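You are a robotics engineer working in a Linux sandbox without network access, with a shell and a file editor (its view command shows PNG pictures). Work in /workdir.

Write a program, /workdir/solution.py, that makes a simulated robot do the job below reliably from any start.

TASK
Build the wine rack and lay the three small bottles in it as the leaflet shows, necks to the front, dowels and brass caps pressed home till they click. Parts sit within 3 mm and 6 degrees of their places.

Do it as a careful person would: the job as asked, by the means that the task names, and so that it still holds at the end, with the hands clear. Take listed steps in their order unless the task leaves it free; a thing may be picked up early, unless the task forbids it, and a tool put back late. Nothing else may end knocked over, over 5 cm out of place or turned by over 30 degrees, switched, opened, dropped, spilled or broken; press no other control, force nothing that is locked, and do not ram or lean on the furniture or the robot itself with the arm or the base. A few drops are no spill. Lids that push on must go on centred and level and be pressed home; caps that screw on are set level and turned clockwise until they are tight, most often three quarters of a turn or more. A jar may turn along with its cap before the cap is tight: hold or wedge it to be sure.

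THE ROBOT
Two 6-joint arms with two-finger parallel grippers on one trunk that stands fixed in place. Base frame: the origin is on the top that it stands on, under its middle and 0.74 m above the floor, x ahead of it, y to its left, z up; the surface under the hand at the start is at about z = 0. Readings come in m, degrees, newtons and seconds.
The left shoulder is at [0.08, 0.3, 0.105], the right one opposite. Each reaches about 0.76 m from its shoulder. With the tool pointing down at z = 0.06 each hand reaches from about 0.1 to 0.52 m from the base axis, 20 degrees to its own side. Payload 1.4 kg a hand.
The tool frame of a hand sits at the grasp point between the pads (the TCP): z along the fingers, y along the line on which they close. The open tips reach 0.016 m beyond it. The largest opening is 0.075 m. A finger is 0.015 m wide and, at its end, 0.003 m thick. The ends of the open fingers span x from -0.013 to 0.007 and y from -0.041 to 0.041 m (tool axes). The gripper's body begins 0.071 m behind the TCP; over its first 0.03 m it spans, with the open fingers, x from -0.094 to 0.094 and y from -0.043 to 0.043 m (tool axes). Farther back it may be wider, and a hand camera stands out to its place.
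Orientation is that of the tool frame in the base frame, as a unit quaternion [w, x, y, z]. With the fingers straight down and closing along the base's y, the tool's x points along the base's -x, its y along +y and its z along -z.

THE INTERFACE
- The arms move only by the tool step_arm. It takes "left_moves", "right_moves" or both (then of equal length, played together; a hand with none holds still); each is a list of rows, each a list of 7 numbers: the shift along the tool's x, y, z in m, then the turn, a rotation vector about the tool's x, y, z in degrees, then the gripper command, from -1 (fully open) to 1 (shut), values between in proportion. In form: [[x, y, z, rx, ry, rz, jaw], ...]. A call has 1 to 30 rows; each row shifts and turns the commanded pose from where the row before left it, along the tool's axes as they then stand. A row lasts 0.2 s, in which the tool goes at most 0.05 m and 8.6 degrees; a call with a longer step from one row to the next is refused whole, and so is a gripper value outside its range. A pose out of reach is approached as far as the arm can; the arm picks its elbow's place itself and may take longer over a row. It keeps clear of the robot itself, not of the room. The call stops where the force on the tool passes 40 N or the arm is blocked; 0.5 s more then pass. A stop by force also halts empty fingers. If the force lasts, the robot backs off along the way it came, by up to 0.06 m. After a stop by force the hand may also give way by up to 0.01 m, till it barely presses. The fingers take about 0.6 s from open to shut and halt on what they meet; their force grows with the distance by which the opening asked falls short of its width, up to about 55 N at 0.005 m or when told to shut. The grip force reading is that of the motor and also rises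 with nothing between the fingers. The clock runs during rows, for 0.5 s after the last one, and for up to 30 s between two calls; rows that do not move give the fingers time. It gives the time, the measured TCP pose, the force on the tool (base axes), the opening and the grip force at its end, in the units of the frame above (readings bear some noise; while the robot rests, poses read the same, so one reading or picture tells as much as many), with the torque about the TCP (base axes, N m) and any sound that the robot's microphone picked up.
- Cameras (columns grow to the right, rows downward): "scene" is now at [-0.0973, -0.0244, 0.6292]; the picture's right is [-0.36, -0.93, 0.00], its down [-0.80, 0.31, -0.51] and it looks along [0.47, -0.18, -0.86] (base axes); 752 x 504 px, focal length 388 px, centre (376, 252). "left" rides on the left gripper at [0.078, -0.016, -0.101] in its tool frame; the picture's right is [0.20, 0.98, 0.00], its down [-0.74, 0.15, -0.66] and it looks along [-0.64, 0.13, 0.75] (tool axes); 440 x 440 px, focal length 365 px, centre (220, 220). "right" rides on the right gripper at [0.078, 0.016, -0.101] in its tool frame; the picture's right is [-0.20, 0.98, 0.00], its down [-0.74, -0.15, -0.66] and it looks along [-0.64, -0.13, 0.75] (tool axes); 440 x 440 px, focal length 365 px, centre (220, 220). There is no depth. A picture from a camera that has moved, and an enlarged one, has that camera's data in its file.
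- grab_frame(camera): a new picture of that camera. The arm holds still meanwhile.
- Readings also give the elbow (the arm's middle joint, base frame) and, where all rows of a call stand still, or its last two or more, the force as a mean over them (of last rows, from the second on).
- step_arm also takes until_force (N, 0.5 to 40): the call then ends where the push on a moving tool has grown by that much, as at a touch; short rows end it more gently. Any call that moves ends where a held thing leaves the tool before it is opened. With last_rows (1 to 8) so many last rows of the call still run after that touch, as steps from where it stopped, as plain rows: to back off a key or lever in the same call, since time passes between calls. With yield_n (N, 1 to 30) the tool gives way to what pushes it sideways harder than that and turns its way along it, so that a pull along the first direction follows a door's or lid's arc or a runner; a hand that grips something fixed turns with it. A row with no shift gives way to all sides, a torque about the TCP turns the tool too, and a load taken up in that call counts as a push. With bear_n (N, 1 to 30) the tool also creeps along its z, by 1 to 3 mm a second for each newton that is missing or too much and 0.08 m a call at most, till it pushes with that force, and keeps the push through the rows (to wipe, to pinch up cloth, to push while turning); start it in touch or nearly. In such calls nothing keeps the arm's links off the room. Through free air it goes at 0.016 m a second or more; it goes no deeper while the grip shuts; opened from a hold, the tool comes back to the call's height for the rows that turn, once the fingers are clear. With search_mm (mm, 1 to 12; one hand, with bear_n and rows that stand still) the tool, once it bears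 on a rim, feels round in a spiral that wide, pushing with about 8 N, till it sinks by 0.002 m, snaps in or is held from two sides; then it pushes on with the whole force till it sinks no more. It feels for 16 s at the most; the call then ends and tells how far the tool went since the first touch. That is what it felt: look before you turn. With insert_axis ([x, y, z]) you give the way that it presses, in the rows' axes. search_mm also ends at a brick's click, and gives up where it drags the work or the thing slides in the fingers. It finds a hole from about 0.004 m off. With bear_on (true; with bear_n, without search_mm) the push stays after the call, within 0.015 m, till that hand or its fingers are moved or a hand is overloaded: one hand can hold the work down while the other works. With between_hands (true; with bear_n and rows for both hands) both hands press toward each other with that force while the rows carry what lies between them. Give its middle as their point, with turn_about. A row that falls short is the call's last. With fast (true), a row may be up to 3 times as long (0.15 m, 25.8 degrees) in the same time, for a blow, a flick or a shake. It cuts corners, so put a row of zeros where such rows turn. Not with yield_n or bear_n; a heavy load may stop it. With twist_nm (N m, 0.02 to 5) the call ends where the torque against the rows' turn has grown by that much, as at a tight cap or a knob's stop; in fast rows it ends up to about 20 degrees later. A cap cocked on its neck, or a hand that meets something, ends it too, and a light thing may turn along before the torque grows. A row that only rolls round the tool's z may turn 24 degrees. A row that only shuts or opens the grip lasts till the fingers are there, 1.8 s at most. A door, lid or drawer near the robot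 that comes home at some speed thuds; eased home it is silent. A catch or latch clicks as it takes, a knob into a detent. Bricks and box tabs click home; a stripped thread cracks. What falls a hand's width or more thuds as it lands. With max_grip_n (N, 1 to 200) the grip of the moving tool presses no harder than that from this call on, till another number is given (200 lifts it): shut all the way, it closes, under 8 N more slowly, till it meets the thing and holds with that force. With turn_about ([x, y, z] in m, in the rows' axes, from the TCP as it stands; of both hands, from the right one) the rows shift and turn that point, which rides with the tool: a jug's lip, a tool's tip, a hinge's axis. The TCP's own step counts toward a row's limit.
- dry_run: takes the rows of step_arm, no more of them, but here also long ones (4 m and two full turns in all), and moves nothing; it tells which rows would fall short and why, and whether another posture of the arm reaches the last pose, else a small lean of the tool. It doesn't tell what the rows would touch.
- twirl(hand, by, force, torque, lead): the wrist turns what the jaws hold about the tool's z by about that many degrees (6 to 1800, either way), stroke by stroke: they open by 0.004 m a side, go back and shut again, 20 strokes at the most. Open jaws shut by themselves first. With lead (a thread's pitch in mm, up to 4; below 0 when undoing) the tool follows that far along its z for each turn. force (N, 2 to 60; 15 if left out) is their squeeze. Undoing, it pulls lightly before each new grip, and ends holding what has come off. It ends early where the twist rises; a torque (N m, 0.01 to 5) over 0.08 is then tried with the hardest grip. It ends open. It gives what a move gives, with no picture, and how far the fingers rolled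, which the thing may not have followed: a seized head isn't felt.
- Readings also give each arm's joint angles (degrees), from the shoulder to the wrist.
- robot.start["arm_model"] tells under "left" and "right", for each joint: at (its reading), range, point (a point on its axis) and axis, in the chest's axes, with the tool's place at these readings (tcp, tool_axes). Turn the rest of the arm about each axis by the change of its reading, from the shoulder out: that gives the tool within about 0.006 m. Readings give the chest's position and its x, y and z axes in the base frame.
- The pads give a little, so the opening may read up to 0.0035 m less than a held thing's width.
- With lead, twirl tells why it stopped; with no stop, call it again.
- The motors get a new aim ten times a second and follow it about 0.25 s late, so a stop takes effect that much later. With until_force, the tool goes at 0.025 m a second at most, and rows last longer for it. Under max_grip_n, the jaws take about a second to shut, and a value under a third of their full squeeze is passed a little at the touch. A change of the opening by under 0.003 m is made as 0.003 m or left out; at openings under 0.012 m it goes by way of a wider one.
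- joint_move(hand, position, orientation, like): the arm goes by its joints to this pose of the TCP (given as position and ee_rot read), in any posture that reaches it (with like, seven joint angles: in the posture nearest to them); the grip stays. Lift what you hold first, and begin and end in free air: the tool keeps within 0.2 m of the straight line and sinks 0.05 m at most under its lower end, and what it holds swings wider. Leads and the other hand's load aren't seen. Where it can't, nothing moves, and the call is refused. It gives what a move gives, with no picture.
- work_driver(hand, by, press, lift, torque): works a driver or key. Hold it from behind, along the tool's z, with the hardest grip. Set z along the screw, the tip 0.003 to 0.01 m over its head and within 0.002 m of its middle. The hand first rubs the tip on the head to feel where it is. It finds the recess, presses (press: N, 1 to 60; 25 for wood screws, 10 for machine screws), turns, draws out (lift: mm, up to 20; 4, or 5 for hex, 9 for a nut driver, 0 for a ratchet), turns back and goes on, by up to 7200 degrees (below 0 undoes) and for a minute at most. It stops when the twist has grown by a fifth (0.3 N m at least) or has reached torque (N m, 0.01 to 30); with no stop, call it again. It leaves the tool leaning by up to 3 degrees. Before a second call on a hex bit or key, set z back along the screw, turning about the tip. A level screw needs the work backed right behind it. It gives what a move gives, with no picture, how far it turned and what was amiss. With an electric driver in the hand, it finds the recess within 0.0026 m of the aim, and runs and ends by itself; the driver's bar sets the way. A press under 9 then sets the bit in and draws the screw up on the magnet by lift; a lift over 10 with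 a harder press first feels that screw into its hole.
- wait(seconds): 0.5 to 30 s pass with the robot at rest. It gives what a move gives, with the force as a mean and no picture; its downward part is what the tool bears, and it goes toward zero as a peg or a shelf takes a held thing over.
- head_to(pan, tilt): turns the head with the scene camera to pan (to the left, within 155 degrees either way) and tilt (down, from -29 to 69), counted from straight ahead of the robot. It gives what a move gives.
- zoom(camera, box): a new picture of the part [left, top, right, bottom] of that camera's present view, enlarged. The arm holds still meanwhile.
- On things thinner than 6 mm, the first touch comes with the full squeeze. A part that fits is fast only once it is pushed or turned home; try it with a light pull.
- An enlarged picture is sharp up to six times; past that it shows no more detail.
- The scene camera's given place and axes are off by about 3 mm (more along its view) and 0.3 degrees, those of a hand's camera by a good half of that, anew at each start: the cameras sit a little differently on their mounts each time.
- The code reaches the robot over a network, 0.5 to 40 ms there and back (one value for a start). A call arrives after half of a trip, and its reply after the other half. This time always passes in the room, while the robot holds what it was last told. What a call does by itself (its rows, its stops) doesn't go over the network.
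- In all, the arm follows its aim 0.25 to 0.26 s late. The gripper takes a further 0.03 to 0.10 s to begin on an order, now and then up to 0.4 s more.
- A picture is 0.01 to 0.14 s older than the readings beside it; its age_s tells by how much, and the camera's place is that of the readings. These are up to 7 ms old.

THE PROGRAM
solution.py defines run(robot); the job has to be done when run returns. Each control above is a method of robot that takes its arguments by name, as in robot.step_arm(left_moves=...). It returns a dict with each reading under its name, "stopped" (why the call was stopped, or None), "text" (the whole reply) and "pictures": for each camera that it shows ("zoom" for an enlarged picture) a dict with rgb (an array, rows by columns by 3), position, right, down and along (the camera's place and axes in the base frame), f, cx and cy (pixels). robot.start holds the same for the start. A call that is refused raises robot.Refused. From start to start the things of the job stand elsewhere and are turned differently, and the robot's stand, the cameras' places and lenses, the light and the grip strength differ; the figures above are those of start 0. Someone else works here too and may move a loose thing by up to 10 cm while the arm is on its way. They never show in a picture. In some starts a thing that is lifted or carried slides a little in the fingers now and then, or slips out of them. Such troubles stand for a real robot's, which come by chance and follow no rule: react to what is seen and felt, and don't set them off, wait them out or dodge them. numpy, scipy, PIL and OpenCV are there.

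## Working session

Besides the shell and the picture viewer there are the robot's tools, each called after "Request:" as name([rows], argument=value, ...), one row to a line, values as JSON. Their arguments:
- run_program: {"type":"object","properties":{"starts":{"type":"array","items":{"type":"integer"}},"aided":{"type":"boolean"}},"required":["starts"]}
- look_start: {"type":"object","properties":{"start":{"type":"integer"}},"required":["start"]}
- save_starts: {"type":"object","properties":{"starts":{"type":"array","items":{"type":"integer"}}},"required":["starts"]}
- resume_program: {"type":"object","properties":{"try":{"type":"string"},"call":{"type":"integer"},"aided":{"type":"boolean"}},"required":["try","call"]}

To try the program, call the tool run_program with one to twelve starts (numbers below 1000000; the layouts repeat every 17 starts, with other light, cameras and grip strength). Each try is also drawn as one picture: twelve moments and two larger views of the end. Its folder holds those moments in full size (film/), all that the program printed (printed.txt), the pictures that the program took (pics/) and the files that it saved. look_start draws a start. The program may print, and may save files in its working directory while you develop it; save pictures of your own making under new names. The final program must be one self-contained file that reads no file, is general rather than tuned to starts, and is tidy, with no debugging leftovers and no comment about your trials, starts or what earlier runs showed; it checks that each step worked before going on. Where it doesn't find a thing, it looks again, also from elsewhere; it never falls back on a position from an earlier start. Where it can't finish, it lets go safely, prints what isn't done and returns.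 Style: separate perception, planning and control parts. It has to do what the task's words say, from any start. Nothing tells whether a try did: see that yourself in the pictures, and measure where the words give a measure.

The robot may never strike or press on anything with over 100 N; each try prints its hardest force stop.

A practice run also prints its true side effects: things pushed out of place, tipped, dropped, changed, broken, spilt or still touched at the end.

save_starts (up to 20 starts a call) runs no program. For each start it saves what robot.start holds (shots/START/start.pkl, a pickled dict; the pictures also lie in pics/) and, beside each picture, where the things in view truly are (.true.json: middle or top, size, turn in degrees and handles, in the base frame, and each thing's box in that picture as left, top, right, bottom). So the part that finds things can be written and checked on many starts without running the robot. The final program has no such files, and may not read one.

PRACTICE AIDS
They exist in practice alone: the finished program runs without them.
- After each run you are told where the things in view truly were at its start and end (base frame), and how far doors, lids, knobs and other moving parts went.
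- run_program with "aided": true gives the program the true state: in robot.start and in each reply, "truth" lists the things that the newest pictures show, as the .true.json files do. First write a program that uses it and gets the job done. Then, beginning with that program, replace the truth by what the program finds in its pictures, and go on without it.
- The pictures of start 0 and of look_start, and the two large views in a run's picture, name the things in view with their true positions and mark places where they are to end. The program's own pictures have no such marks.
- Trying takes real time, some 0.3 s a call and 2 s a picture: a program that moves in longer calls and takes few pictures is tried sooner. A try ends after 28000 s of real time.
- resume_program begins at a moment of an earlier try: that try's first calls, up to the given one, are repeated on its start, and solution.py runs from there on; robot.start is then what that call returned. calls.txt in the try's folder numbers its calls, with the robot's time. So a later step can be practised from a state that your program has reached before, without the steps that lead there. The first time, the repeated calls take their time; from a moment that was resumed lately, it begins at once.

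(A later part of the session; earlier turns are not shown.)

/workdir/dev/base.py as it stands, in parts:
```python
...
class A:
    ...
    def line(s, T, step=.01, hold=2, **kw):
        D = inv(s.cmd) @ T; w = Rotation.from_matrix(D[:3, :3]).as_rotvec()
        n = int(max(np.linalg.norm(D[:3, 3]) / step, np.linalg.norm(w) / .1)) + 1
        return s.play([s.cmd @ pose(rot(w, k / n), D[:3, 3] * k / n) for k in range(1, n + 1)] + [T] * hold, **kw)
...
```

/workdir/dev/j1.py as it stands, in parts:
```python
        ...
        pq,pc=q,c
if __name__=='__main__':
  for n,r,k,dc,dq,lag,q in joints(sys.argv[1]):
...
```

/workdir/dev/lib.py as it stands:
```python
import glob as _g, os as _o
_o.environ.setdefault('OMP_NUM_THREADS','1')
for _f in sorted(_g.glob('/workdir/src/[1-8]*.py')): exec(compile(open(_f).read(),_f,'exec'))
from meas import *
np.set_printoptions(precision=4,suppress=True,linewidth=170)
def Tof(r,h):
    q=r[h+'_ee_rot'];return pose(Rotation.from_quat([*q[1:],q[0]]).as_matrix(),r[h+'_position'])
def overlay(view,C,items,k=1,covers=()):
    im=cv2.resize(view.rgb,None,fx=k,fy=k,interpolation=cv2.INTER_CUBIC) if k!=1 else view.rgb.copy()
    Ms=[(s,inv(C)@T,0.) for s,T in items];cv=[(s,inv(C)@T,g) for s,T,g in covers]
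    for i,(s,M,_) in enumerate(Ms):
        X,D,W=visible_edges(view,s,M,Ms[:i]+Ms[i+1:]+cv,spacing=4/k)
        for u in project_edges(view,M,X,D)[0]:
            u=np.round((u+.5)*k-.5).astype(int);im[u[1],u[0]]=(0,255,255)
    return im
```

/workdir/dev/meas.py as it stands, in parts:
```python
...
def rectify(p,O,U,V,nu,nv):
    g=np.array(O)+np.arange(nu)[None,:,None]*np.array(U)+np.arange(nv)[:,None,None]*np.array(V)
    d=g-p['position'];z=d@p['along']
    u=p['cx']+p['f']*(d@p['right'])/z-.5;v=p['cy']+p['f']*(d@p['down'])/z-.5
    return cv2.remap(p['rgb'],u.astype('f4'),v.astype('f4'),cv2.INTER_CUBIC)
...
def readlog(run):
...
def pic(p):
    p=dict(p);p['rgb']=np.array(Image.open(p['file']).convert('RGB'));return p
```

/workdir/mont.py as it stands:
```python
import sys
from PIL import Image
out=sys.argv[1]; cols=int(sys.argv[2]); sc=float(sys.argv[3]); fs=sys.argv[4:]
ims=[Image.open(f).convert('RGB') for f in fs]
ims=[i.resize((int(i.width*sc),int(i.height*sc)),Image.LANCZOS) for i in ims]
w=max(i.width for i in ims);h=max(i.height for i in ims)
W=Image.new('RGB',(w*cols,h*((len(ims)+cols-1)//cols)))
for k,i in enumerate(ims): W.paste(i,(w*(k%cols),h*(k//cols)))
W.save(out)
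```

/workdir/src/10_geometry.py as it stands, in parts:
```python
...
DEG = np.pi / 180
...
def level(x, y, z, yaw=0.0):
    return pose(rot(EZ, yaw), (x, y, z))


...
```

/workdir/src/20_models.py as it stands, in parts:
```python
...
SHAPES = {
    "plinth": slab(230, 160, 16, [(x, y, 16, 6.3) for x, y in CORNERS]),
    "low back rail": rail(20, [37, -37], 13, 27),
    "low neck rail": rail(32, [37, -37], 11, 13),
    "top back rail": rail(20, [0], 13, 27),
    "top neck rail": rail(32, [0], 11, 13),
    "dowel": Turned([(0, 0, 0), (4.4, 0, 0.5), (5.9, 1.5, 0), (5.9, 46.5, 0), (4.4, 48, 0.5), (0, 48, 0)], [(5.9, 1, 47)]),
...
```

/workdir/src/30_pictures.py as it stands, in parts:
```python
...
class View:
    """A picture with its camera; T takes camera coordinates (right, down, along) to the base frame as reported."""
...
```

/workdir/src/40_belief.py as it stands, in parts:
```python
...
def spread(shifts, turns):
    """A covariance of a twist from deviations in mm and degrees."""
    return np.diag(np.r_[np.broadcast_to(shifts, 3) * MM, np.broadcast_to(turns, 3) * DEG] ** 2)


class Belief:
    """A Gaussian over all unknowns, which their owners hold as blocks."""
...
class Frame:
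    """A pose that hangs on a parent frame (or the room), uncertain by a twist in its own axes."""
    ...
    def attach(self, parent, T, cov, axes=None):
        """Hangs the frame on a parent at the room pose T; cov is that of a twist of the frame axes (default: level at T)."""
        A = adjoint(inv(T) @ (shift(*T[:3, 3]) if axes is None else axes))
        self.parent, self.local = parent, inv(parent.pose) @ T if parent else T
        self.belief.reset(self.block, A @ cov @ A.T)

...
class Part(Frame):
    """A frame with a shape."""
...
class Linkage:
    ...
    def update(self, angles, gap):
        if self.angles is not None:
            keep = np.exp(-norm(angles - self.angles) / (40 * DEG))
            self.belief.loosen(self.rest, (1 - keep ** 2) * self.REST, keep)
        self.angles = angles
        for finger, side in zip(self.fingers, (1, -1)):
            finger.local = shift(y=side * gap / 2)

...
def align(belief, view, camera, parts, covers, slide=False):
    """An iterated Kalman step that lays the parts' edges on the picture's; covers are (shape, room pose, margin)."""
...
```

View /workdir/pics/m1.png

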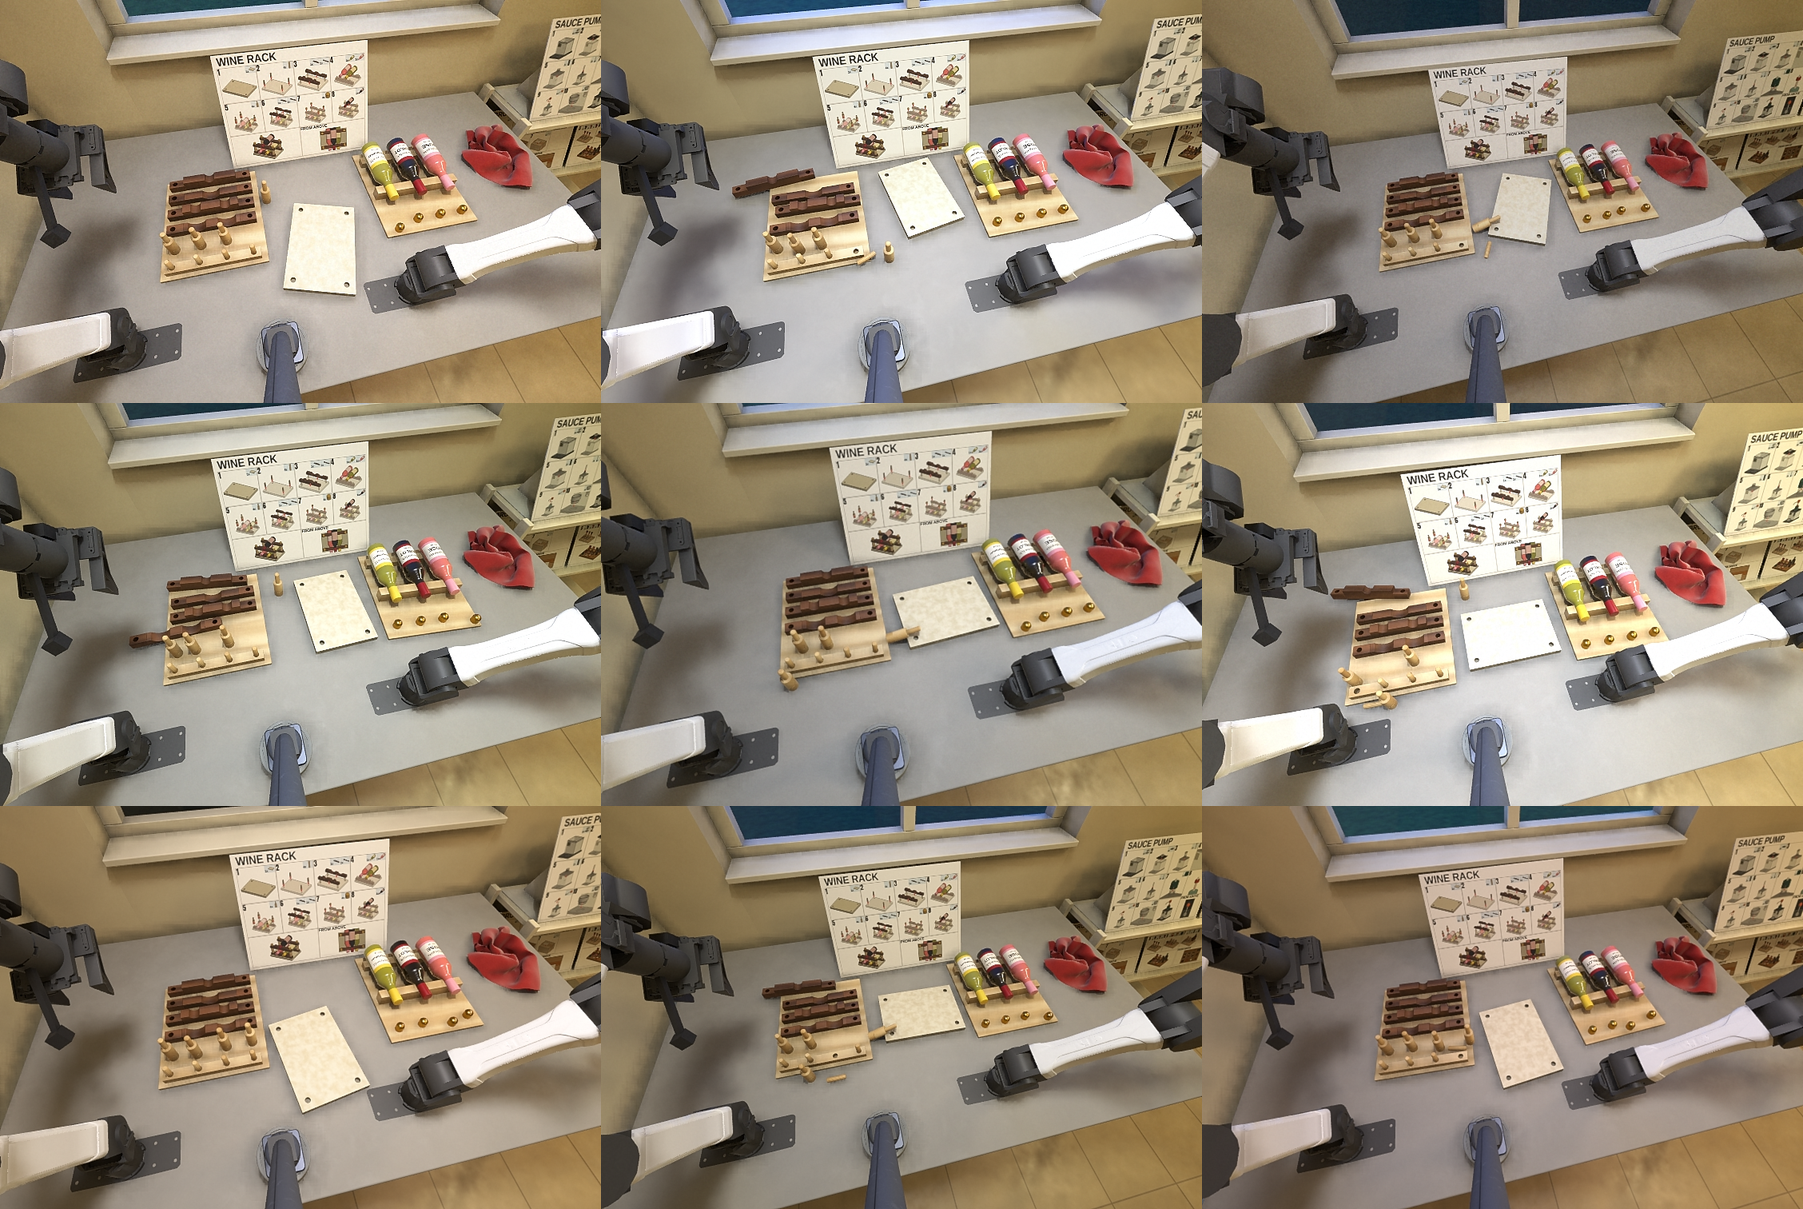

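Request:
run_program(starts=[26,27,28,29,30,31,32,33], aided=true)

```text
start 26: the program ran to its end; ended at 13 s after 13 calls; force stops 0; side effects: none; picture: runs/012_start26/film.png
truly, at the start (base frame, m): limestone plinth middle [0.261, -0.209, 0.008], turned 13.0 degrees; rack post middle [0.258, 0.169, 0.051], turned -88.0 degrees; rack post middle [0.26, 0.107, 0.051], turned -88.0 degrees; rack post middle [0.253, 0.052, 0.051], turned 87.0 degrees; rack post middle [0.248, -0.004, 0.051], turned 106.0 degrees; two bottle back rail middle [0.311, 0.078, 0.019], turned -88.0 degrees; two bottle neck rail middle [0.359, 0.079, 0.025], turned -88.0 degrees; one bottle back rail middle [0.407, 0.08, 0.019], turned -88.0 degrees; one bottle neck rail middle [0.467, 0.142, 0.025], turned -98.0 degrees; small merlot bottle middle [0.369, -0.476, 0.043], turned -90.0 degrees; small rose bottle middle [0.369, -0.556, 0.043], turned -90.0 degrees; small chardonnay bottle middle [0.37, -0.396, 0.043], turned -90.0 degrees; beech dowel middle [0.207, 0.168, 0.035], turned -88.0 degrees; beech dowel middle [0.209, 0.106, 0.035], turned -88.0 degrees; beech dowel middle [0.211, 0.044, 0.035], turned -88.0 degrees; brass post cap middle [0.218, -0.507, 0.02], turned -90.0 degrees
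truly, at the end (base frame, m): limestone plinth middle [0.261, -0.209, 0.008], turned 13.0 degrees; rack post middle [0.258, 0.169, 0.051], turned -88.0 degrees; rack post middle [0.26, 0.107, 0.051], turned -88.0 degrees; rack post middle [0.253, 0.052, 0.051], turned 87.0 degrees; rack post middle [0.248, -0.004, 0.051], turned 106.0 degrees; two bottle back rail middle [0.311, 0.078, 0.019], turned -88.0 degrees; two bottle neck rail middle [0.359, 0.079, 0.025], turned -88.0 degrees; one bottle back rail middle [0.407, 0.08, 0.019], turned -88.0 degrees; one bottle neck rail middle [0.467, 0.142, 0.025], turned -98.0 degrees; small merlot bottle middle [0.369, -0.476, 0.043], turned -90.0 degrees; small rose bottle middle [0.369, -0.556, 0.043], turned -90.0 degrees; small chardonnay bottle middle [0.37, -0.396, 0.043], turned -90.0 degrees; beech dowel middle [0.207, 0.168, 0.035], turned -88.0 degrees; brass post cap middle [0.221, -0.398, 0.02], turned -61.0 degrees; beech dowel middle [0.209, 0.106, 0.035], turned -88.0 degrees; brass post cap middle [0.218, -0.445, 0.02], turned -90.0 degrees
377.7 [ 62 133] [728 470] [3 2] 282 189

start 27: the program ran to its end; ended at 13 s after 13 calls; force stops 0; side effects: none; picture: runs/012_start27/film.png
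truly, at the start (base frame, m): limestone plinth middle [0.253, -0.139, 0.008], turned 97.0 degrees; rack post middle [0.263, 0.218, 0.051], turned -90.0 degrees; rack post middle [0.165, 0.103, 0.042], turned 75.0 degrees; rack post middle [0.263, 0.094, 0.051], turned -90.0 degrees; rack post middle [0.406, -0.05, 0.042], turned 145.0 degrees; two bottle back rail middle [0.313, 0.125, 0.019], turned -90.0 degrees; two bottle neck rail middle [0.361, 0.125, 0.025], turned -90.0 degrees; one bottle back rail middle [0.409, 0.125, 0.019], turned -90.0 degrees; one bottle neck rail middle [0.457, 0.125, 0.025], turned -90.0 degrees; small merlot bottle middle [0.362, -0.422, 0.043], turned -88.0 degrees; small chardonnay bottle middle [0.36, -0.342, 0.043], turned -88.0 degrees; beech dowel middle [0.212, 0.218, 0.035], turned -90.0 degrees; brass post cap middle [0.207, -0.333, 0.02], turned -88.0 degrees; beech dowel middle [0.212, 0.156, 0.035], turned -90.0 degrees; beech dowel middle [0.212, 0.094, 0.035], turned -90.0 degrees; beech dowel middle [0.192, 0.021, 0.015], turned -178.0 degrees
truly, at the end (base frame, m): limestone plinth middle [0.253, -0.139, 0.008], turned 97.0 degrees; rack post middle [0.263, 0.218, 0.051], turned -90.0 degrees; rack post middle [0.165, 0.103, 0.042], turned 75.0 degrees; rack post middle [0.263, 0.094, 0.051], turned -90.0 degrees; rack post middle [0.406, -0.05, 0.042], turned 145.0 degrees; two bottle back rail middle [0.313, 0.125, 0.019], turned -90.0 degrees; two bottle neck rail middle [0.361, 0.125, 0.025], turned -90.0 degrees; one bottle back rail middle [0.409, 0.125, 0.019], turned -90.0 degrees; one bottle neck rail middle [0.457, 0.125, 0.025], turned -90.0 degrees; small merlot bottle middle [0.362, -0.422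, 0.043], turned -88.0 degrees; small rose bottle middle [0.364, -0.502, 0.043], turned -88.0 degrees; small chardonnay bottle middle [0.36, -0.342, 0.043], turned -88.0 degrees; beech dowel middle [0.212, 0.218, 0.035], turned -90.0 degrees; brass post cap middle [0.207, -0.333, 0.02], turned -88.0 degrees; beech dowel middle [0.212, 0.156, 0.035], turned -90.0 degrees; brass post cap middle [0.196, -0.391, 0.02], turned 40.0 degrees
331.4 [101 148] [685 444] [3 2] 282 189

start 28: the program ran to its end; ended at 13 s after 13 calls; force stops 0; side effects: none; picture: runs/012_start28/film.png
truly, at the start (base frame, m): limestone plinth middle [0.292, -0.16, 0.008], turned -168.0 degrees; rack post middle [0.176, 0.172, 0.042], turned 124.0 degrees; rack post middle [0.254, 0.136, 0.051], turned 95.0 degrees; rack post middle [0.269, 0.084, 0.051], turned 115.0 degrees; rack post middle [0.241, -0.057, 0.017], turned 0.0 degrees; two bottle back rail middle [0.313, 0.125, 0.019], turned -90.0 degrees; two bottle neck rail middle [0.361, 0.125, 0.025], turned -90.0 degrees; one bottle back rail middle [0.41, 0.07, 0.019], turned -90.0 degrees; one bottle neck rail middle [0.457, 0.125, 0.025], turned -90.0 degrees; small merlot bottle middle [0.375, -0.425, 0.043], turned -90.0 degrees; small chardonnay bottle middle [0.375, -0.345, 0.043], turned -90.0 degrees; beech dowel middle [0.212, 0.218, 0.035], turned -90.0 degrees; brass post cap middle [0.223, -0.332, 0.02], turned -90.0 degrees; beech dowel middle [0.212, 0.156, 0.035], turned -90.0 degrees; beech dowel middle [0.212, 0.094, 0.035], turned -90.0 degrees; beech dowel middle [0.212, 0.032, 0.035], turned -90.0 degrees
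truly, at the end (base frame, m): limestone plinth middle [0.292, -0.16, 0.008], turned -168.0 degrees; rack post middle [0.176, 0.172, 0.042], turned 124.0 degrees; rack post middle [0.254, 0.136, 0.051], turned 95.0 degrees; rack post middle [0.269, 0.084, 0.051], turned 115.0 degrees; rack post middle [0.241, -0.057, 0.017], turned 0.0 degrees; two bottle back rail middle [0.313, 0.125, 0.019], turned -90.0 degrees; two bottle neck rail middle [0.361, 0.125, 0.025], turned -90.0 degrees; one bottle back rail middle [0.41, 0.07, 0.019], turned -90.0 degrees; one bottle neck rail middle [0.457, 0.125, 0.025], turned -90.0 degrees; small merlot bottle middle [0.375, -0.425, 0.043], turned -90.0 degrees; small rose bottle middle [0.375, -0.505, 0.043], turned -90.0 degrees; small chardonnay bottle middle [0.375, -0.345, 0.043], turned -90.0 degrees; beech dowel middle [0.212, 0.218, 0.035], turned -90.0 degrees; brass post cap middle [0.223, -0.332, 0.02], turned -90.0 degrees; beech dowel middle [0.212, 0.156, 0.035], turned -90.0 degrees; brass post cap middle [0.228, -0.379, 0.02], turned -156.0 degrees
343.3 [ 91 143] [696 450] [3 2] 282 189

start 29: the program ran to its end; ended at 13 s after 16 calls; force stops 0; side effects: none; picture: runs/012_start29/film.png
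truly, at the start (base frame, m): limestone plinth middle [0.279, -0.15, 0.008], turned -27.0 degrees; rack post middle [0.213, 0.218, 0.051], turned -90.0 degrees; rack post middle [0.195, 0.139, 0.051], turned -104.0 degrees; rack post middle [0.213, 0.094, 0.051], turned -90.0 degrees; rack post middle [0.213, 0.032, 0.051], turned -90.0 degrees; two bottle back rail middle [0.263, 0.125, 0.019], turned -90.0 degrees; two bottle neck rail middle [0.311, 0.125, 0.025], turned -90.0 degrees; one bottle back rail middle [0.359, 0.125, 0.019], turned -90.0 degrees; one bottle neck rail middle [0.409, 0.188, 0.025], turned 92.0 degrees; small merlot bottle middle [0.307, -0.421, 0.043], turned -88.0 degrees; small rose bottle middle [0.31, -0.501, 0.043], turned -88.0 degrees; small chardonnay bottle middle [0.305, -0.341, 0.043], turned -88.0 degrees; beech dowel middle [0.162, 0.218, 0.035], turned -90.0 degrees; beech dowel middle [0.09, 0.148, 0.006], turned 168.0 degrees; beech dowel middle [0.162, 0.094, 0.035], turned -90.0 degrees; brass post cap middle [0.137, -0.446, 0.02], turned 133.0 degrees
truly, at the end (base frame, m): limestone plinth middle [0.279, -0.15, 0.008], turned -27.0 degrees; rack post middle [0.213, 0.218, 0.051], turned -90.0 degrees; rack post middle [0.195, 0.139, 0.051], turned -104.0 degrees; rack post middle [0.213, 0.094, 0.051], turned -90.0 degrees; rack post middle [0.213, 0.032, 0.051], turned -90.0 degrees; two bottle back rail middle [0.263, 0.125, 0.019], turned -90.0 degrees; two bottle neck rail middle [0.311, 0.125, 0.025], turned -90.0 degrees; one bottle back rail middle [0.359, 0.125, 0.019], turned -90.0 degrees; one bottle neck rail middle [0.409, 0.188, 0.025], turned 92.0 degrees; small merlot bottle middle [0.307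, -0.421, 0.043], turned -88.0 degrees; small rose bottle middle [0.31, -0.501, 0.043], turned -88.0 degrees; small chardonnay bottle middle [0.305, -0.341, 0.043], turned -88.0 degrees; beech dowel middle [0.162, 0.218, 0.035], turned -90.0 degrees; brass post cap middle [0.153, -0.333, 0.02], turned -88.0 degrees; beech dowel middle [0.09, 0.148, 0.006], turned 168.0 degrees; brass post cap middle [0.14, -0.377, 0.02], turned -8.0 degrees
303.0 [124 157] [658 428] [3 3] 188 126

start 30: the program ran to its end; ended at 13 s after 13 calls; force stops 0; side effects: none; picture: runs/012_start30/film.png
truly, at the start (base frame, m): limestone plinth middle [0.295, -0.149, 0.008], turned 163.0 degrees; rack post middle [0.263, 0.218, 0.051], turned -90.0 degrees; rack post middle [0.263, 0.156, 0.051], turned -90.0 degrees; rack post middle [0.25, 0.098, 0.051], turned 153.0 degrees; rack post middle [0.255, 0.002, 0.051], turned 43.0 degrees; two bottle back rail middle [0.313, 0.125, 0.019], turned -90.0 degrees; two bottle neck rail middle [0.361, 0.125, 0.025], turned -90.0 degrees; one bottle back rail middle [0.409, 0.125, 0.019], turned -90.0 degrees; one bottle neck rail middle [0.457, 0.125, 0.025], turned -90.0 degrees; small merlot bottle middle [0.375, -0.425, 0.043], turned -90.0 degrees; small chardonnay bottle middle [0.375, -0.345, 0.043], turned -90.0 degrees; beech dowel middle [0.232, 0.232, 0.015], turned 5.0 degrees; brass post cap middle [0.204, -0.336, 0.02], turned -71.0 degrees; beech dowel middle [0.212, 0.156, 0.035], turned -90.0 degrees; beech dowel middle [0.212, 0.094, 0.035], turned -90.0 degrees; beech dowel middle [0.212, 0.032, 0.035], turned -90.0 degrees
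truly, at the end (base frame, m): limestone plinth middle [0.295, -0.149, 0.008], turned 163.0 degrees; rack post middle [0.263, 0.218, 0.051], turned -90.0 degrees; rack post middle [0.263, 0.156, 0.051], turned -90.0 degrees; rack post middle [0.25, 0.098, 0.051], turned 153.0 degrees; rack post middle [0.255, 0.002, 0.051], turned 43.0 degrees; two bottle back rail middle [0.313, 0.125, 0.019], turned -90.0 degrees; two bottle neck rail middle [0.361, 0.125, 0.025], turned -90.0 degrees; one bottle back rail middle [0.409, 0.125, 0.019], turned -90.0 degrees; one bottle neck rail middle [0.457, 0.125, 0.025], turned -90.0 degrees; small merlot bottle middle [0.375, -0.425, 0.043], turned -90.0 degrees; small rose bottle middle [0.375, -0.505, 0.043], turned -90.0 degrees; small chardonnay bottle middle [0.375, -0.345, 0.043], turned -90.0 degrees; beech dowel middle [0.232, 0.232, 0.015], turned 5.0 degrees; brass post cap middle [0.204, -0.336, 0.02], turned -71.0 degrees; beech dowel middle [0.212, 0.156, 0.035], turned -90.0 degrees; brass post cap middle [0.223, -0.394, 0.02], turned -90.0 degrees
385.0 [ 56 131] [734 475] [3 2] 282 189

start 31: the program ran to its end; ended at 13 s after 13 calls; force stops 0; side effects: none; picture: runs/012_start31/film.png
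truly, at the start (base frame, m): limestone plinth middle [0.212, -0.144, 0.008], turned 7.0 degrees; rack post middle [0.263, 0.218, 0.051], turned -90.0 degrees; rack post middle [0.261, 0.18, 0.051], turned -98.0 degrees; rack post middle [0.263, 0.094, 0.051], turned -90.0 degrees; rack post middle [0.193, -0.051, 0.019], turned -173.0 degrees; two bottle back rail middle [0.313, 0.125, 0.019], turned -90.0 degrees; two bottle neck rail middle [0.361, 0.125, 0.025], turned -90.0 degrees; one bottle back rail middle [0.409, 0.125, 0.019], turned -90.0 degrees; one bottle neck rail middle [0.457, 0.125, 0.025], turned -90.0 degrees; small merlot bottle middle [0.375, -0.425, 0.043], turned -90.0 degrees; small chardonnay bottle middle [0.375, -0.345, 0.043], turned -90.0 degrees; beech dowel middle [0.212, 0.218, 0.035], turned -90.0 degrees; brass post cap middle [0.223, -0.332, 0.02], turned -90.0 degrees; beech dowel middle [0.18, 0.14, 0.006], turned 176.0 degrees; beech dowel middle [0.212, 0.094, 0.035], turned -90.0 degrees; beech dowel middle [0.212, 0.032, 0.035], turned -90.0 degrees
truly, at the end (base frame, m): limestone plinth middle [0.212, -0.144, 0.008], turned 7.0 degrees; rack post middle [0.263, 0.218, 0.051], turned -90.0 degrees; rack post middle [0.261, 0.18, 0.051], turned -98.0 degrees; rack post middle [0.263, 0.094, 0.051], turned -90.0 degrees; rack post middle [0.193, -0.051, 0.019], turned -173.0 degrees; two bottle back rail middle [0.313, 0.125, 0.019], turned -90.0 degrees; two bottle neck rail middle [0.361, 0.125, 0.025], turned -90.0 degrees; one bottle back rail middle [0.409, 0.125, 0.019], turned -90.0 degrees; one bottle neck rail middle [0.457, 0.125, 0.025], turned -90.0 degrees; small merlot bottle middle [0.375, -0.425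, 0.043], turned -90.0 degrees; small rose bottle middle [0.375, -0.505, 0.043], turned -90.0 degrees; small chardonnay bottle middle [0.375, -0.345, 0.043], turned -90.0 degrees; beech dowel middle [0.212, 0.218, 0.035], turned -90.0 degrees; brass post cap middle [0.223, -0.332, 0.02], turned -90.0 degrees; beech dowel middle [0.18, 0.14, 0.006], turned 176.0 degrees; brass post cap middle [0.223, -0.394, 0.02], turned -90.0 degrees
380.2 [ 61 131] [730 470] [3 2] 282 189

start 32: the program ran to its end; ended at 13 s after 16 calls; force stops 0; side effects: none; picture: runs/012_start32/film.png
truly, at the start (base frame, m): limestone plinth middle [0.365, -0.157, 0.008], turned 102.0 degrees; rack post middle [0.268, 0.199, 0.051], turned 33.0 degrees; rack post middle [0.263, 0.156, 0.051], turned -90.0 degrees; rack post middle [0.175, 0.084, 0.042], turned -72.0 degrees; rack post middle [0.245, 0.045, 0.051], turned -53.0 degrees; two bottle back rail middle [0.313, 0.125, 0.019], turned -90.0 degrees; two bottle neck rail middle [0.361, 0.125, 0.025], turned -90.0 degrees; one bottle back rail middle [0.409, 0.125, 0.019], turned -90.0 degrees; one bottle neck rail middle [0.457, 0.125, 0.025], turned -90.0 degrees; small merlot bottle middle [0.375, -0.425, 0.043], turned -90.0 degrees; small chardonnay bottle middle [0.375, -0.345, 0.043], turned -90.0 degrees; beech dowel middle [0.212, 0.218, 0.035], turned -90.0 degrees; brass post cap middle [0.223, -0.332, 0.02], turned -90.0 degrees; beech dowel middle [0.212, 0.156, 0.035], turned -90.0 degrees; beech dowel middle [0.212, 0.094, 0.035], turned -90.0 degrees; beech dowel middle [0.239, -0.027, 0.006], turned 126.0 degrees
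truly, at the end (base frame, m): limestone plinth middle [0.365, -0.157, 0.008], turned 102.0 degrees; rack post middle [0.268, 0.199, 0.051], turned 33.0 degrees; rack post middle [0.263, 0.156, 0.051], turned -90.0 degrees; rack post middle [0.175, 0.084, 0.042], turned -72.0 degrees; rack post middle [0.245, 0.045, 0.051], turned -53.0 degrees; two bottle back rail middle [0.313, 0.125, 0.019], turned -90.0 degrees; two bottle neck rail middle [0.361, 0.125, 0.025], turned -90.0 degrees; one bottle back rail middle [0.409, 0.125, 0.019], turned -90.0 degrees; one bottle neck rail middle [0.457, 0.125, 0.025], turned -90.0 degrees; small merlot bottle middle [0.375, -0.425, 0.043], turned -90.0 degrees; small rose bottle middle [0.375, -0.505, 0.043], turned -90.0 degrees; small chardonnay bottle middle [0.375, -0.345, 0.043], turned -90.0 degrees; beech dowel middle [0.212, 0.218, 0.035], turned -90.0 degrees; brass post cap middle [0.223, -0.332, 0.02], turned -90.0 degrees; beech dowel middle [0.212, 0.156, 0.035], turned -90.0 degrees; brass post cap middle [0.223, -0.394, 0.02], turned -90.0 degrees
307.6 [120 155] [662 430] [3 3] 188 126

start 33: the program ran to its end; ended at 13 s after 16 calls; force stops 0; side effects: none; picture: runs/012_start33/film.png
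truly, at the start (base frame, m): limestone plinth middle [0.218, -0.129, 0.008], turned 171.0 degrees; rack post middle [0.263, 0.189, 0.051], turned 73.0 degrees; rack post middle [0.177, 0.14, 0.042], turned 111.0 degrees; rack post middle [0.176, 0.093, 0.042], turned 36.0 degrees; rack post middle [0.263, 0.032, 0.051], turned -90.0 degrees; two bottle back rail middle [0.313, 0.125, 0.019], turned -90.0 degrees; two bottle neck rail middle [0.361, 0.125, 0.025], turned -90.0 degrees; one bottle back rail middle [0.409, 0.125, 0.019], turned -90.0 degrees; one bottle neck rail middle [0.457, 0.125, 0.025], turned -90.0 degrees; small merlot bottle middle [0.375, -0.425, 0.043], turned -90.0 degrees; small chardonnay bottle middle [0.375, -0.345, 0.043], turned -90.0 degrees; beech dowel middle [0.212, 0.218, 0.035], turned -90.0 degrees; brass post cap middle [0.223, -0.332, 0.02], turned -90.0 degrees; beech dowel middle [0.212, 0.156, 0.035], turned -90.0 degrees; beech dowel middle [0.212, 0.094, 0.035], turned -90.0 degrees; beech dowel middle [0.224, 0.007, 0.015], turned 63.0 degrees
truly, at the end (base frame, m): limestone plinth middle [0.218, -0.129, 0.008], turned 171.0 degrees; rack post middle [0.263, 0.189, 0.051], turned 73.0 degrees; rack post middle [0.177, 0.14, 0.042], turned 111.0 degrees; rack post middle [0.176, 0.093, 0.042], turned 36.0 degrees; rack post middle [0.263, 0.032, 0.051], turned -90.0 degrees; two bottle back rail middle [0.313, 0.125, 0.019], turned -90.0 degrees; two bottle neck rail middle [0.361, 0.125, 0.025], turned -90.0 degrees; one bottle back rail middle [0.409, 0.125, 0.019], turned -90.0 degrees; one bottle neck rail middle [0.457, 0.125, 0.025], turned -90.0 degrees; small merlot bottle middle [0.375, -0.425, 0.043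], turned -90.0 degrees; small rose bottle middle [0.375, -0.505, 0.043], turned -90.0 degrees; small chardonnay bottle middle [0.375, -0.345, 0.043], turned -90.0 degrees; beech dowel middle [0.212, 0.218, 0.035], turned -90.0 degrees; brass post cap middle [0.223, -0.332, 0.02], turned -90.0 degrees; beech dowel middle [0.212, 0.156, 0.035], turned -90.0 degrees; brass post cap middle [0.223, -0.394, 0.02], turned -90.0 degrees
288.7 [136 161] [645 418] [3 3] 188 126
```

```bash
cd /workdir && python mont.py pics/m1.png 3 0.8 $(for s in 26 27 28 29 30 31 32 33; do ls runs/012_start$s/pics/008_scene.png; done); python - <<'E'
import sys;sys.path.insert(0,'dev')
from meas import *
for s in (17,33):
    L=readlog(f'0*_start{s}' if s!=17 else '011_start17')
    print([(n,name,len(r.get('truth',[]))) for n,name,kw,r in L])
    print(L[-1][3]['truth'][:3])
    print(L[-1][3]['pictures']['zoom'].keys(), L[-1][3]['pictures']['zoom']['f'])
E
python mont.py pics/m2.png 3 0.8 runs/011_start22/pics/0{09,10,11,12,13,14}_zoom.png
```

```text
[(0, 'start', 16), (1, 'head_to', 16), (2, 'joint_move', 16), (3, 'step_arm', 16), (4, 'joint_move', 16), (5, 'step_arm', 16), (6, 'step_arm', 16), (7, 'grab_frame', 16), (8, 'zoom', 16), (9, 'zoom', 16), (10, 'zoom', 16), (11, 'zoom', 16), (12, 'zoom', 16), (13, 'zoom', 16)]
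[{'name': 'limestone plinth', 'centre': [0.203, -0.131, 0.008], 'size': [0.23, 0.16, 0.016], 'yaw': -17.0, 'tilt': 0, 'foot_top_z': [0.0, 0.016]}, {'name': 'rack post', 'centre': [0.263, 0.218, 0.051], 'size': [0.024, 0.024, 0.083], 'yaw': -90.0, 'tilt': 0, 'foot_top_z': [0.009, 0.092]}, {'name': 'rack post', 'centre': [0.263, 0.156, 0.051], 'size': [0.024, 0.024, 0.083], 'yaw': -90.0, 'tilt': 0, 'foot_top_z': [0.009, 0.092]}]
dict_keys(['position', 'right', 'down', 'along', 'f', 'cx', 'cy', 'age_s', 'file']) 935.6
[(0, 'start', 16), (1, 'head_to', 16), (2, 'joint_move', 16), (3, 'step_arm', 16), (4, 'joint_move', 16), (5, 'step_arm', 16), (6, 'step_arm', 16), (7, 'grab_frame', 16), (8, 'zoom', 16), (9, 'zoom', 16), (10, 'zoom', 16), (11, 'zoom', 16), (12, 'zoom', 16), (13, 'zoom', 16), (14, 'zoom', 16), (15, 'zoom', 16), (16, 'zoom', 16)]
[{'name': 'limestone plinth', 'centre': [0.218, -0.129, 0.008], 'size': [0.23, 0.16, 0.016], 'yaw': 171.0, 'tilt': 0, 'foot_top_z': [0.0, 0.016]}, {'name': 'rack post', 'centre': [0.263, 0.189, 0.051], 'size': [0.024, 0.024, 0.083], 'yaw': 73.0, 'tilt': 0, 'foot_top_z': [0.009, 0.092]}, {'name': 'rack post', 'centre': [0.177, 0.14, 0.042], 'size': [0.024, 0.024, 0.083], 'yaw': 111.0, 'tilt': 0, 'foot_top_z': [0.0, 0.083]}]
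dict_keys(['position', 'right', 'down', 'along', 'f', 'cx', 'cy', 'age_s', 'file']) 1154.8
```

View /workdir/pics/m1.png

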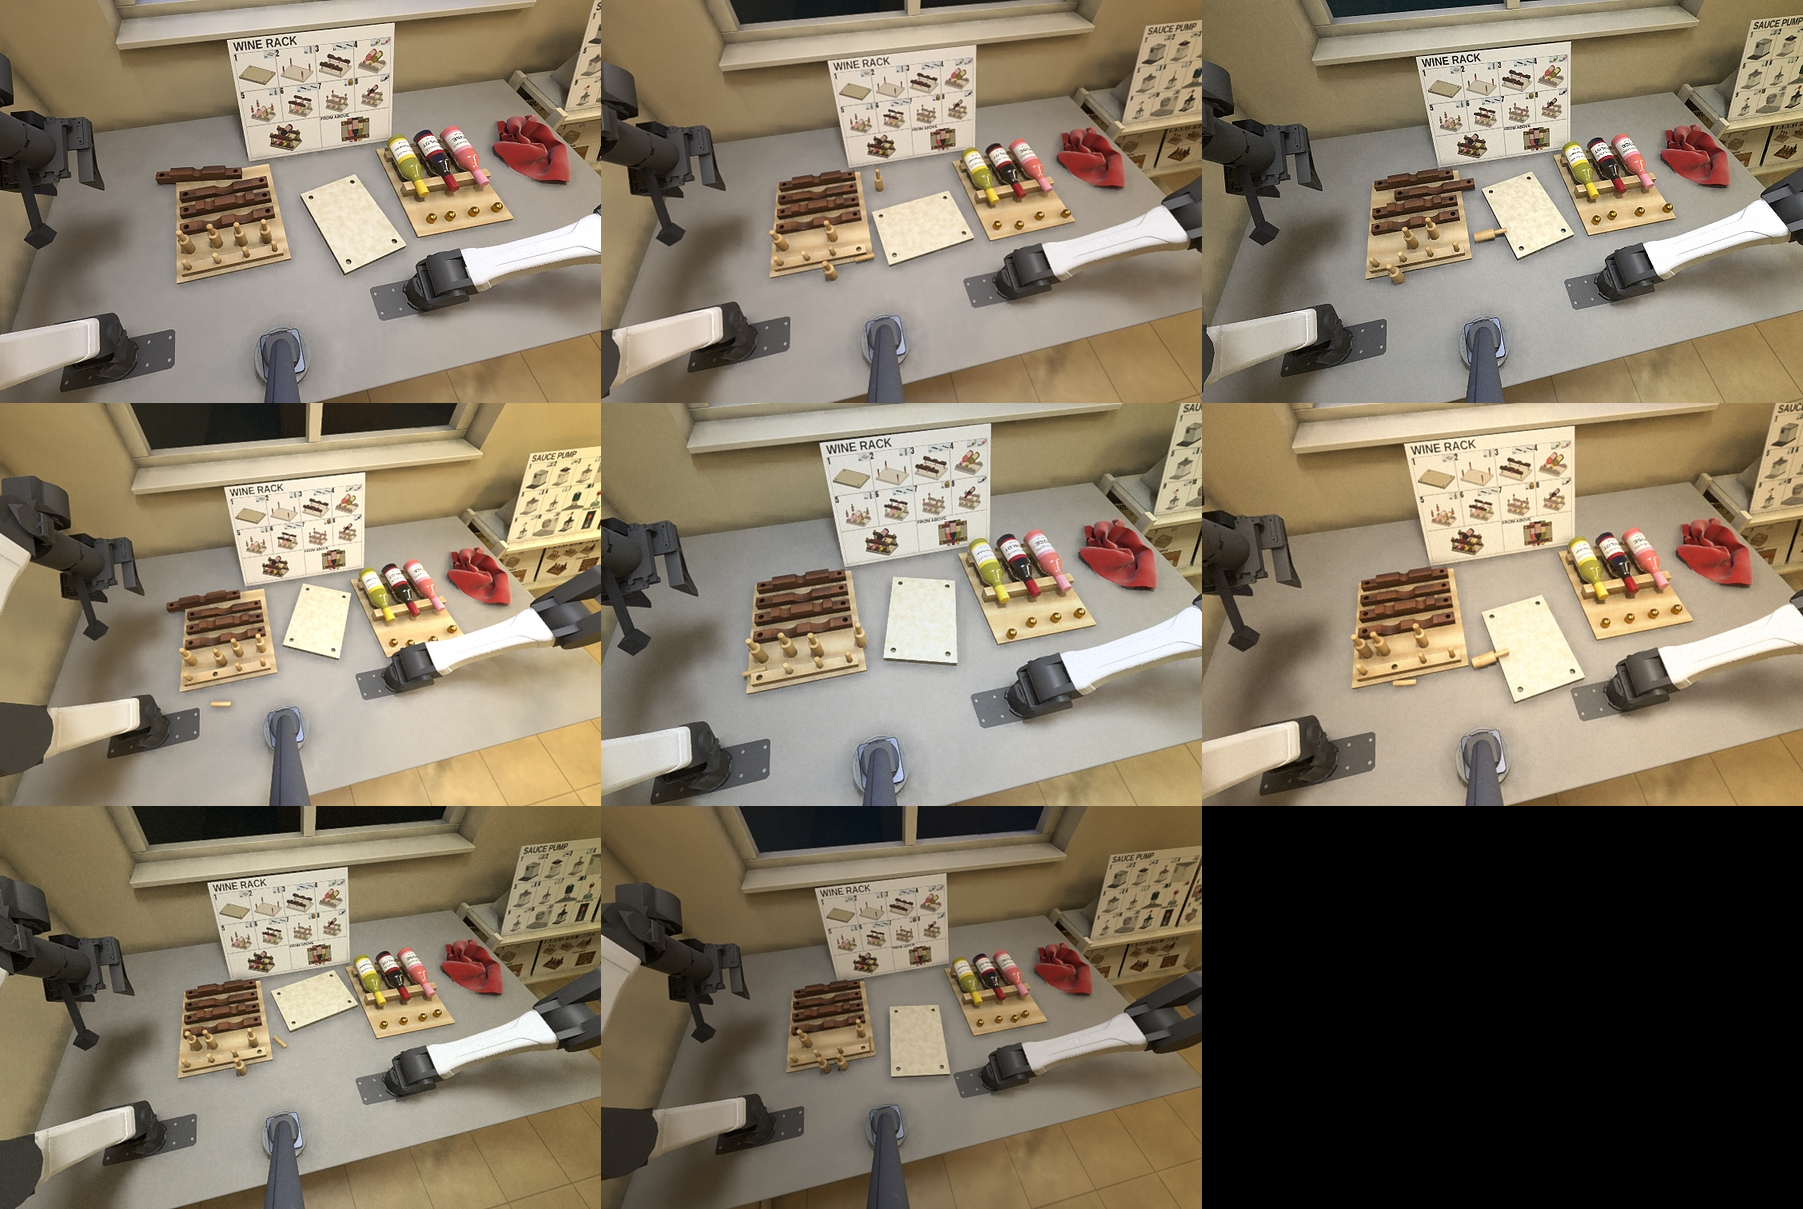

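View /workdir/pics/m2.png

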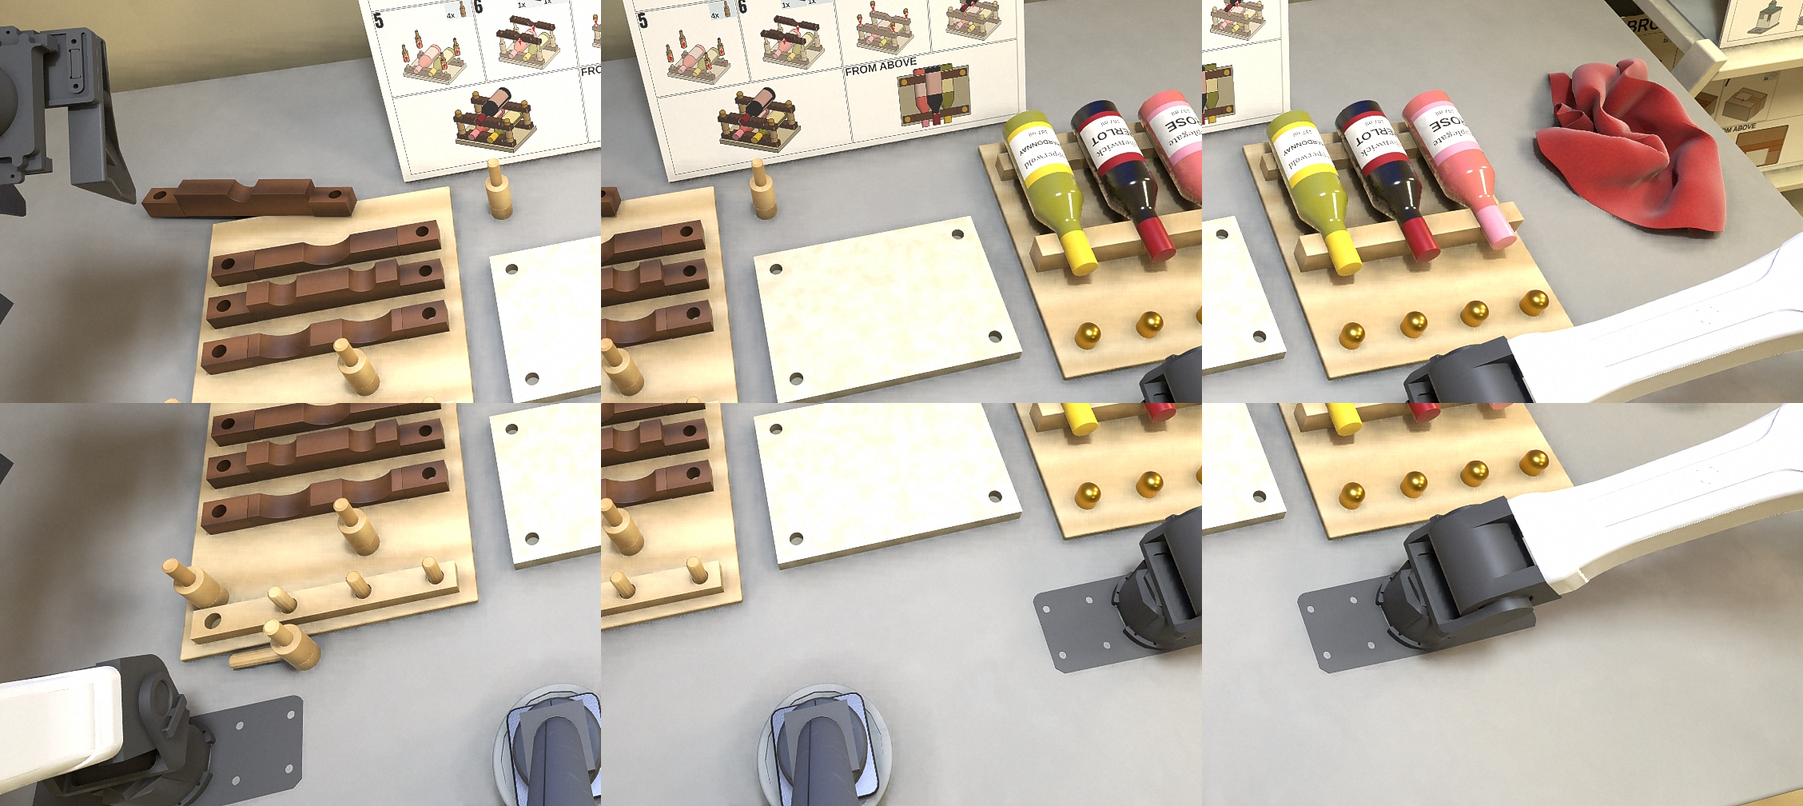

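```bash
cd /workdir
cat > dev/sv.py <<'E'
from lib import *
def run_of(s): return ('011' if s<26 else '012')+f'_start{s}'
def mosaic_of(s,F=1000.):
    L=readlog(run_of(s)); tiles=[pic(r['pictures']['zoom']) for n,name,kw,r in L if name=='zoom']
    lo=np.min([-np.array([t['cx'],t['cy']])*F/t['f'] for t in tiles],0);hi=np.max([(np.array(t['rgb'].shape[1::-1])-[t['cx'],t['cy']])*F/t['f'] for t in tiles],0)
    size=(hi-lo).astype(int);rgb=np.zeros((size[1],size[0],3),np.uint8)
    for t in tiles:
        k=F/t['f'];o=-lo-k*np.array([t['cx'],t['cy']])+(k-1)/2
        cv2.warpAffine(t['rgb'],np.array([[k,0,o[0]],[0,k,o[1]]]),tuple(size),rgb,cv2.INTER_LINEAR,cv2.BORDER_TRANSPARENT)
    truth={}
    for n,name,kw,r in L:
        for t in r['truth']: truth[(t['name'],tuple(t['centre']))]=t
    return dict(tiles[0],rgb=rgb,f=F,cx=-lo[0],cy=-lo[1]),list(truth.values()),tiles
if __name__=='__main__':
    p,tr,tiles=mosaic_of(30);print(len(tr),p['rgb'].shape,[(t['position'],t['along']) for t in tiles[:3]])
    for t in tr:
        if 'cap' in t['name'] or 'rose' in t['name']: print(t)
    v=View(p);B=Belief();head=Frame(B,None,v.T,spread([3,3,5],.3));parts=[]
    K={'limestone plinth':'plinth','two bottle back rail':'low back rail','two bottle neck rail':'low neck rail','one bottle back rail':'top back rail','one bottle neck rail':'top neck rail','brass post cap':'cap'}
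    for t in tr:
        if t['name'] in K:
            q=Part(B,K[t['name']],SHAPES[K[t['name']]]);q.attach(None,level(*t['centre'][:2],t['foot_top_z'][0],t['yaw']*DEG),spread([.3,.3,.2],[.05,.05,.3]));parts.append(q)
    m=align(B,v,head,parts,[],True);B.mean=m.mean;print(m.support.values(),B.mean[:6])
    C=head.pose;p.update(position=C[:3,3],right=C[:3,0],down=C[:3,1],along=C[:3,2])
    p={k:np.array(x) if k!='rgb' else x for k,x in p.items()}
    ims=[]
    for z,y0 in((.009,.28),(.009,-.27)):
        im=rectify(p,(.52,y0,z),(0,-.0004,0),(-.0004,0,0),800,900)
        for i in range(0,900,50): cv2.line(im,(0,i),(12,i),(0,0,255));cv2.putText(im,'%d'%(520-i*.4),(14,i+4),0,.4,(0,0,255))
        for i in range(0,800,50): cv2.line(im,(i,0),(i,12),(0,0,255));cv2.putText(im,'%d'%(y0*1000-i*.4),(i-12,24),0,.4,(0,0,255))
        ims.append(im)
    cv2.imwrite('/workdir/pics/r.png',np.hstack(ims)[...,::-1])
E
cd dev && python sv.py
```

```text
18 (893, 1761, 3) [(array([-0.0895, -0.015 ,  0.6347]), array([ 0.5618, -0.1201, -0.8185])), (array([-0.0895, -0.0151,  0.6347]), array([ 0.5618, -0.1201, -0.8185])), (array([-0.0895, -0.0151,  0.6347]), array([ 0.5618, -0.1201, -0.8185]))]
{'name': 'brass post cap', 'centre': [0.204, -0.336, 0.02], 'size': [0.021, 0.021, 0.022], 'yaw': -71.0, 'tilt': 0, 'foot_top_z': [0.009, 0.031]}
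{'name': 'small rose bottle', 'centre': [0.375, -0.505, 0.043], 'size': [0.052, 0.052, 0.19], 'yaw': -90.0, 'tilt': 90, 'foot_top_z': [0.017, 0.069]}
{'name': 'brass post cap', 'centre': [0.223, -0.394, 0.02], 'size': [0.021, 0.021, 0.022], 'yaw': -90.0, 'tilt': 0, 'foot_top_z': [0.009, 0.031]}
dict_values([np.float64(0.9402621869065264), np.float64(0.8801862524837277), np.float64(0.9018793342891969), np.float64(0.9270851525574595), np.float64(0.8904922313514089), np.float64(0.8991657681767655), np.float64(0.8593457510209209)]) [ 0.0003 -0.0018  0.0064  0.0004  0.0016 -0.0011]
```

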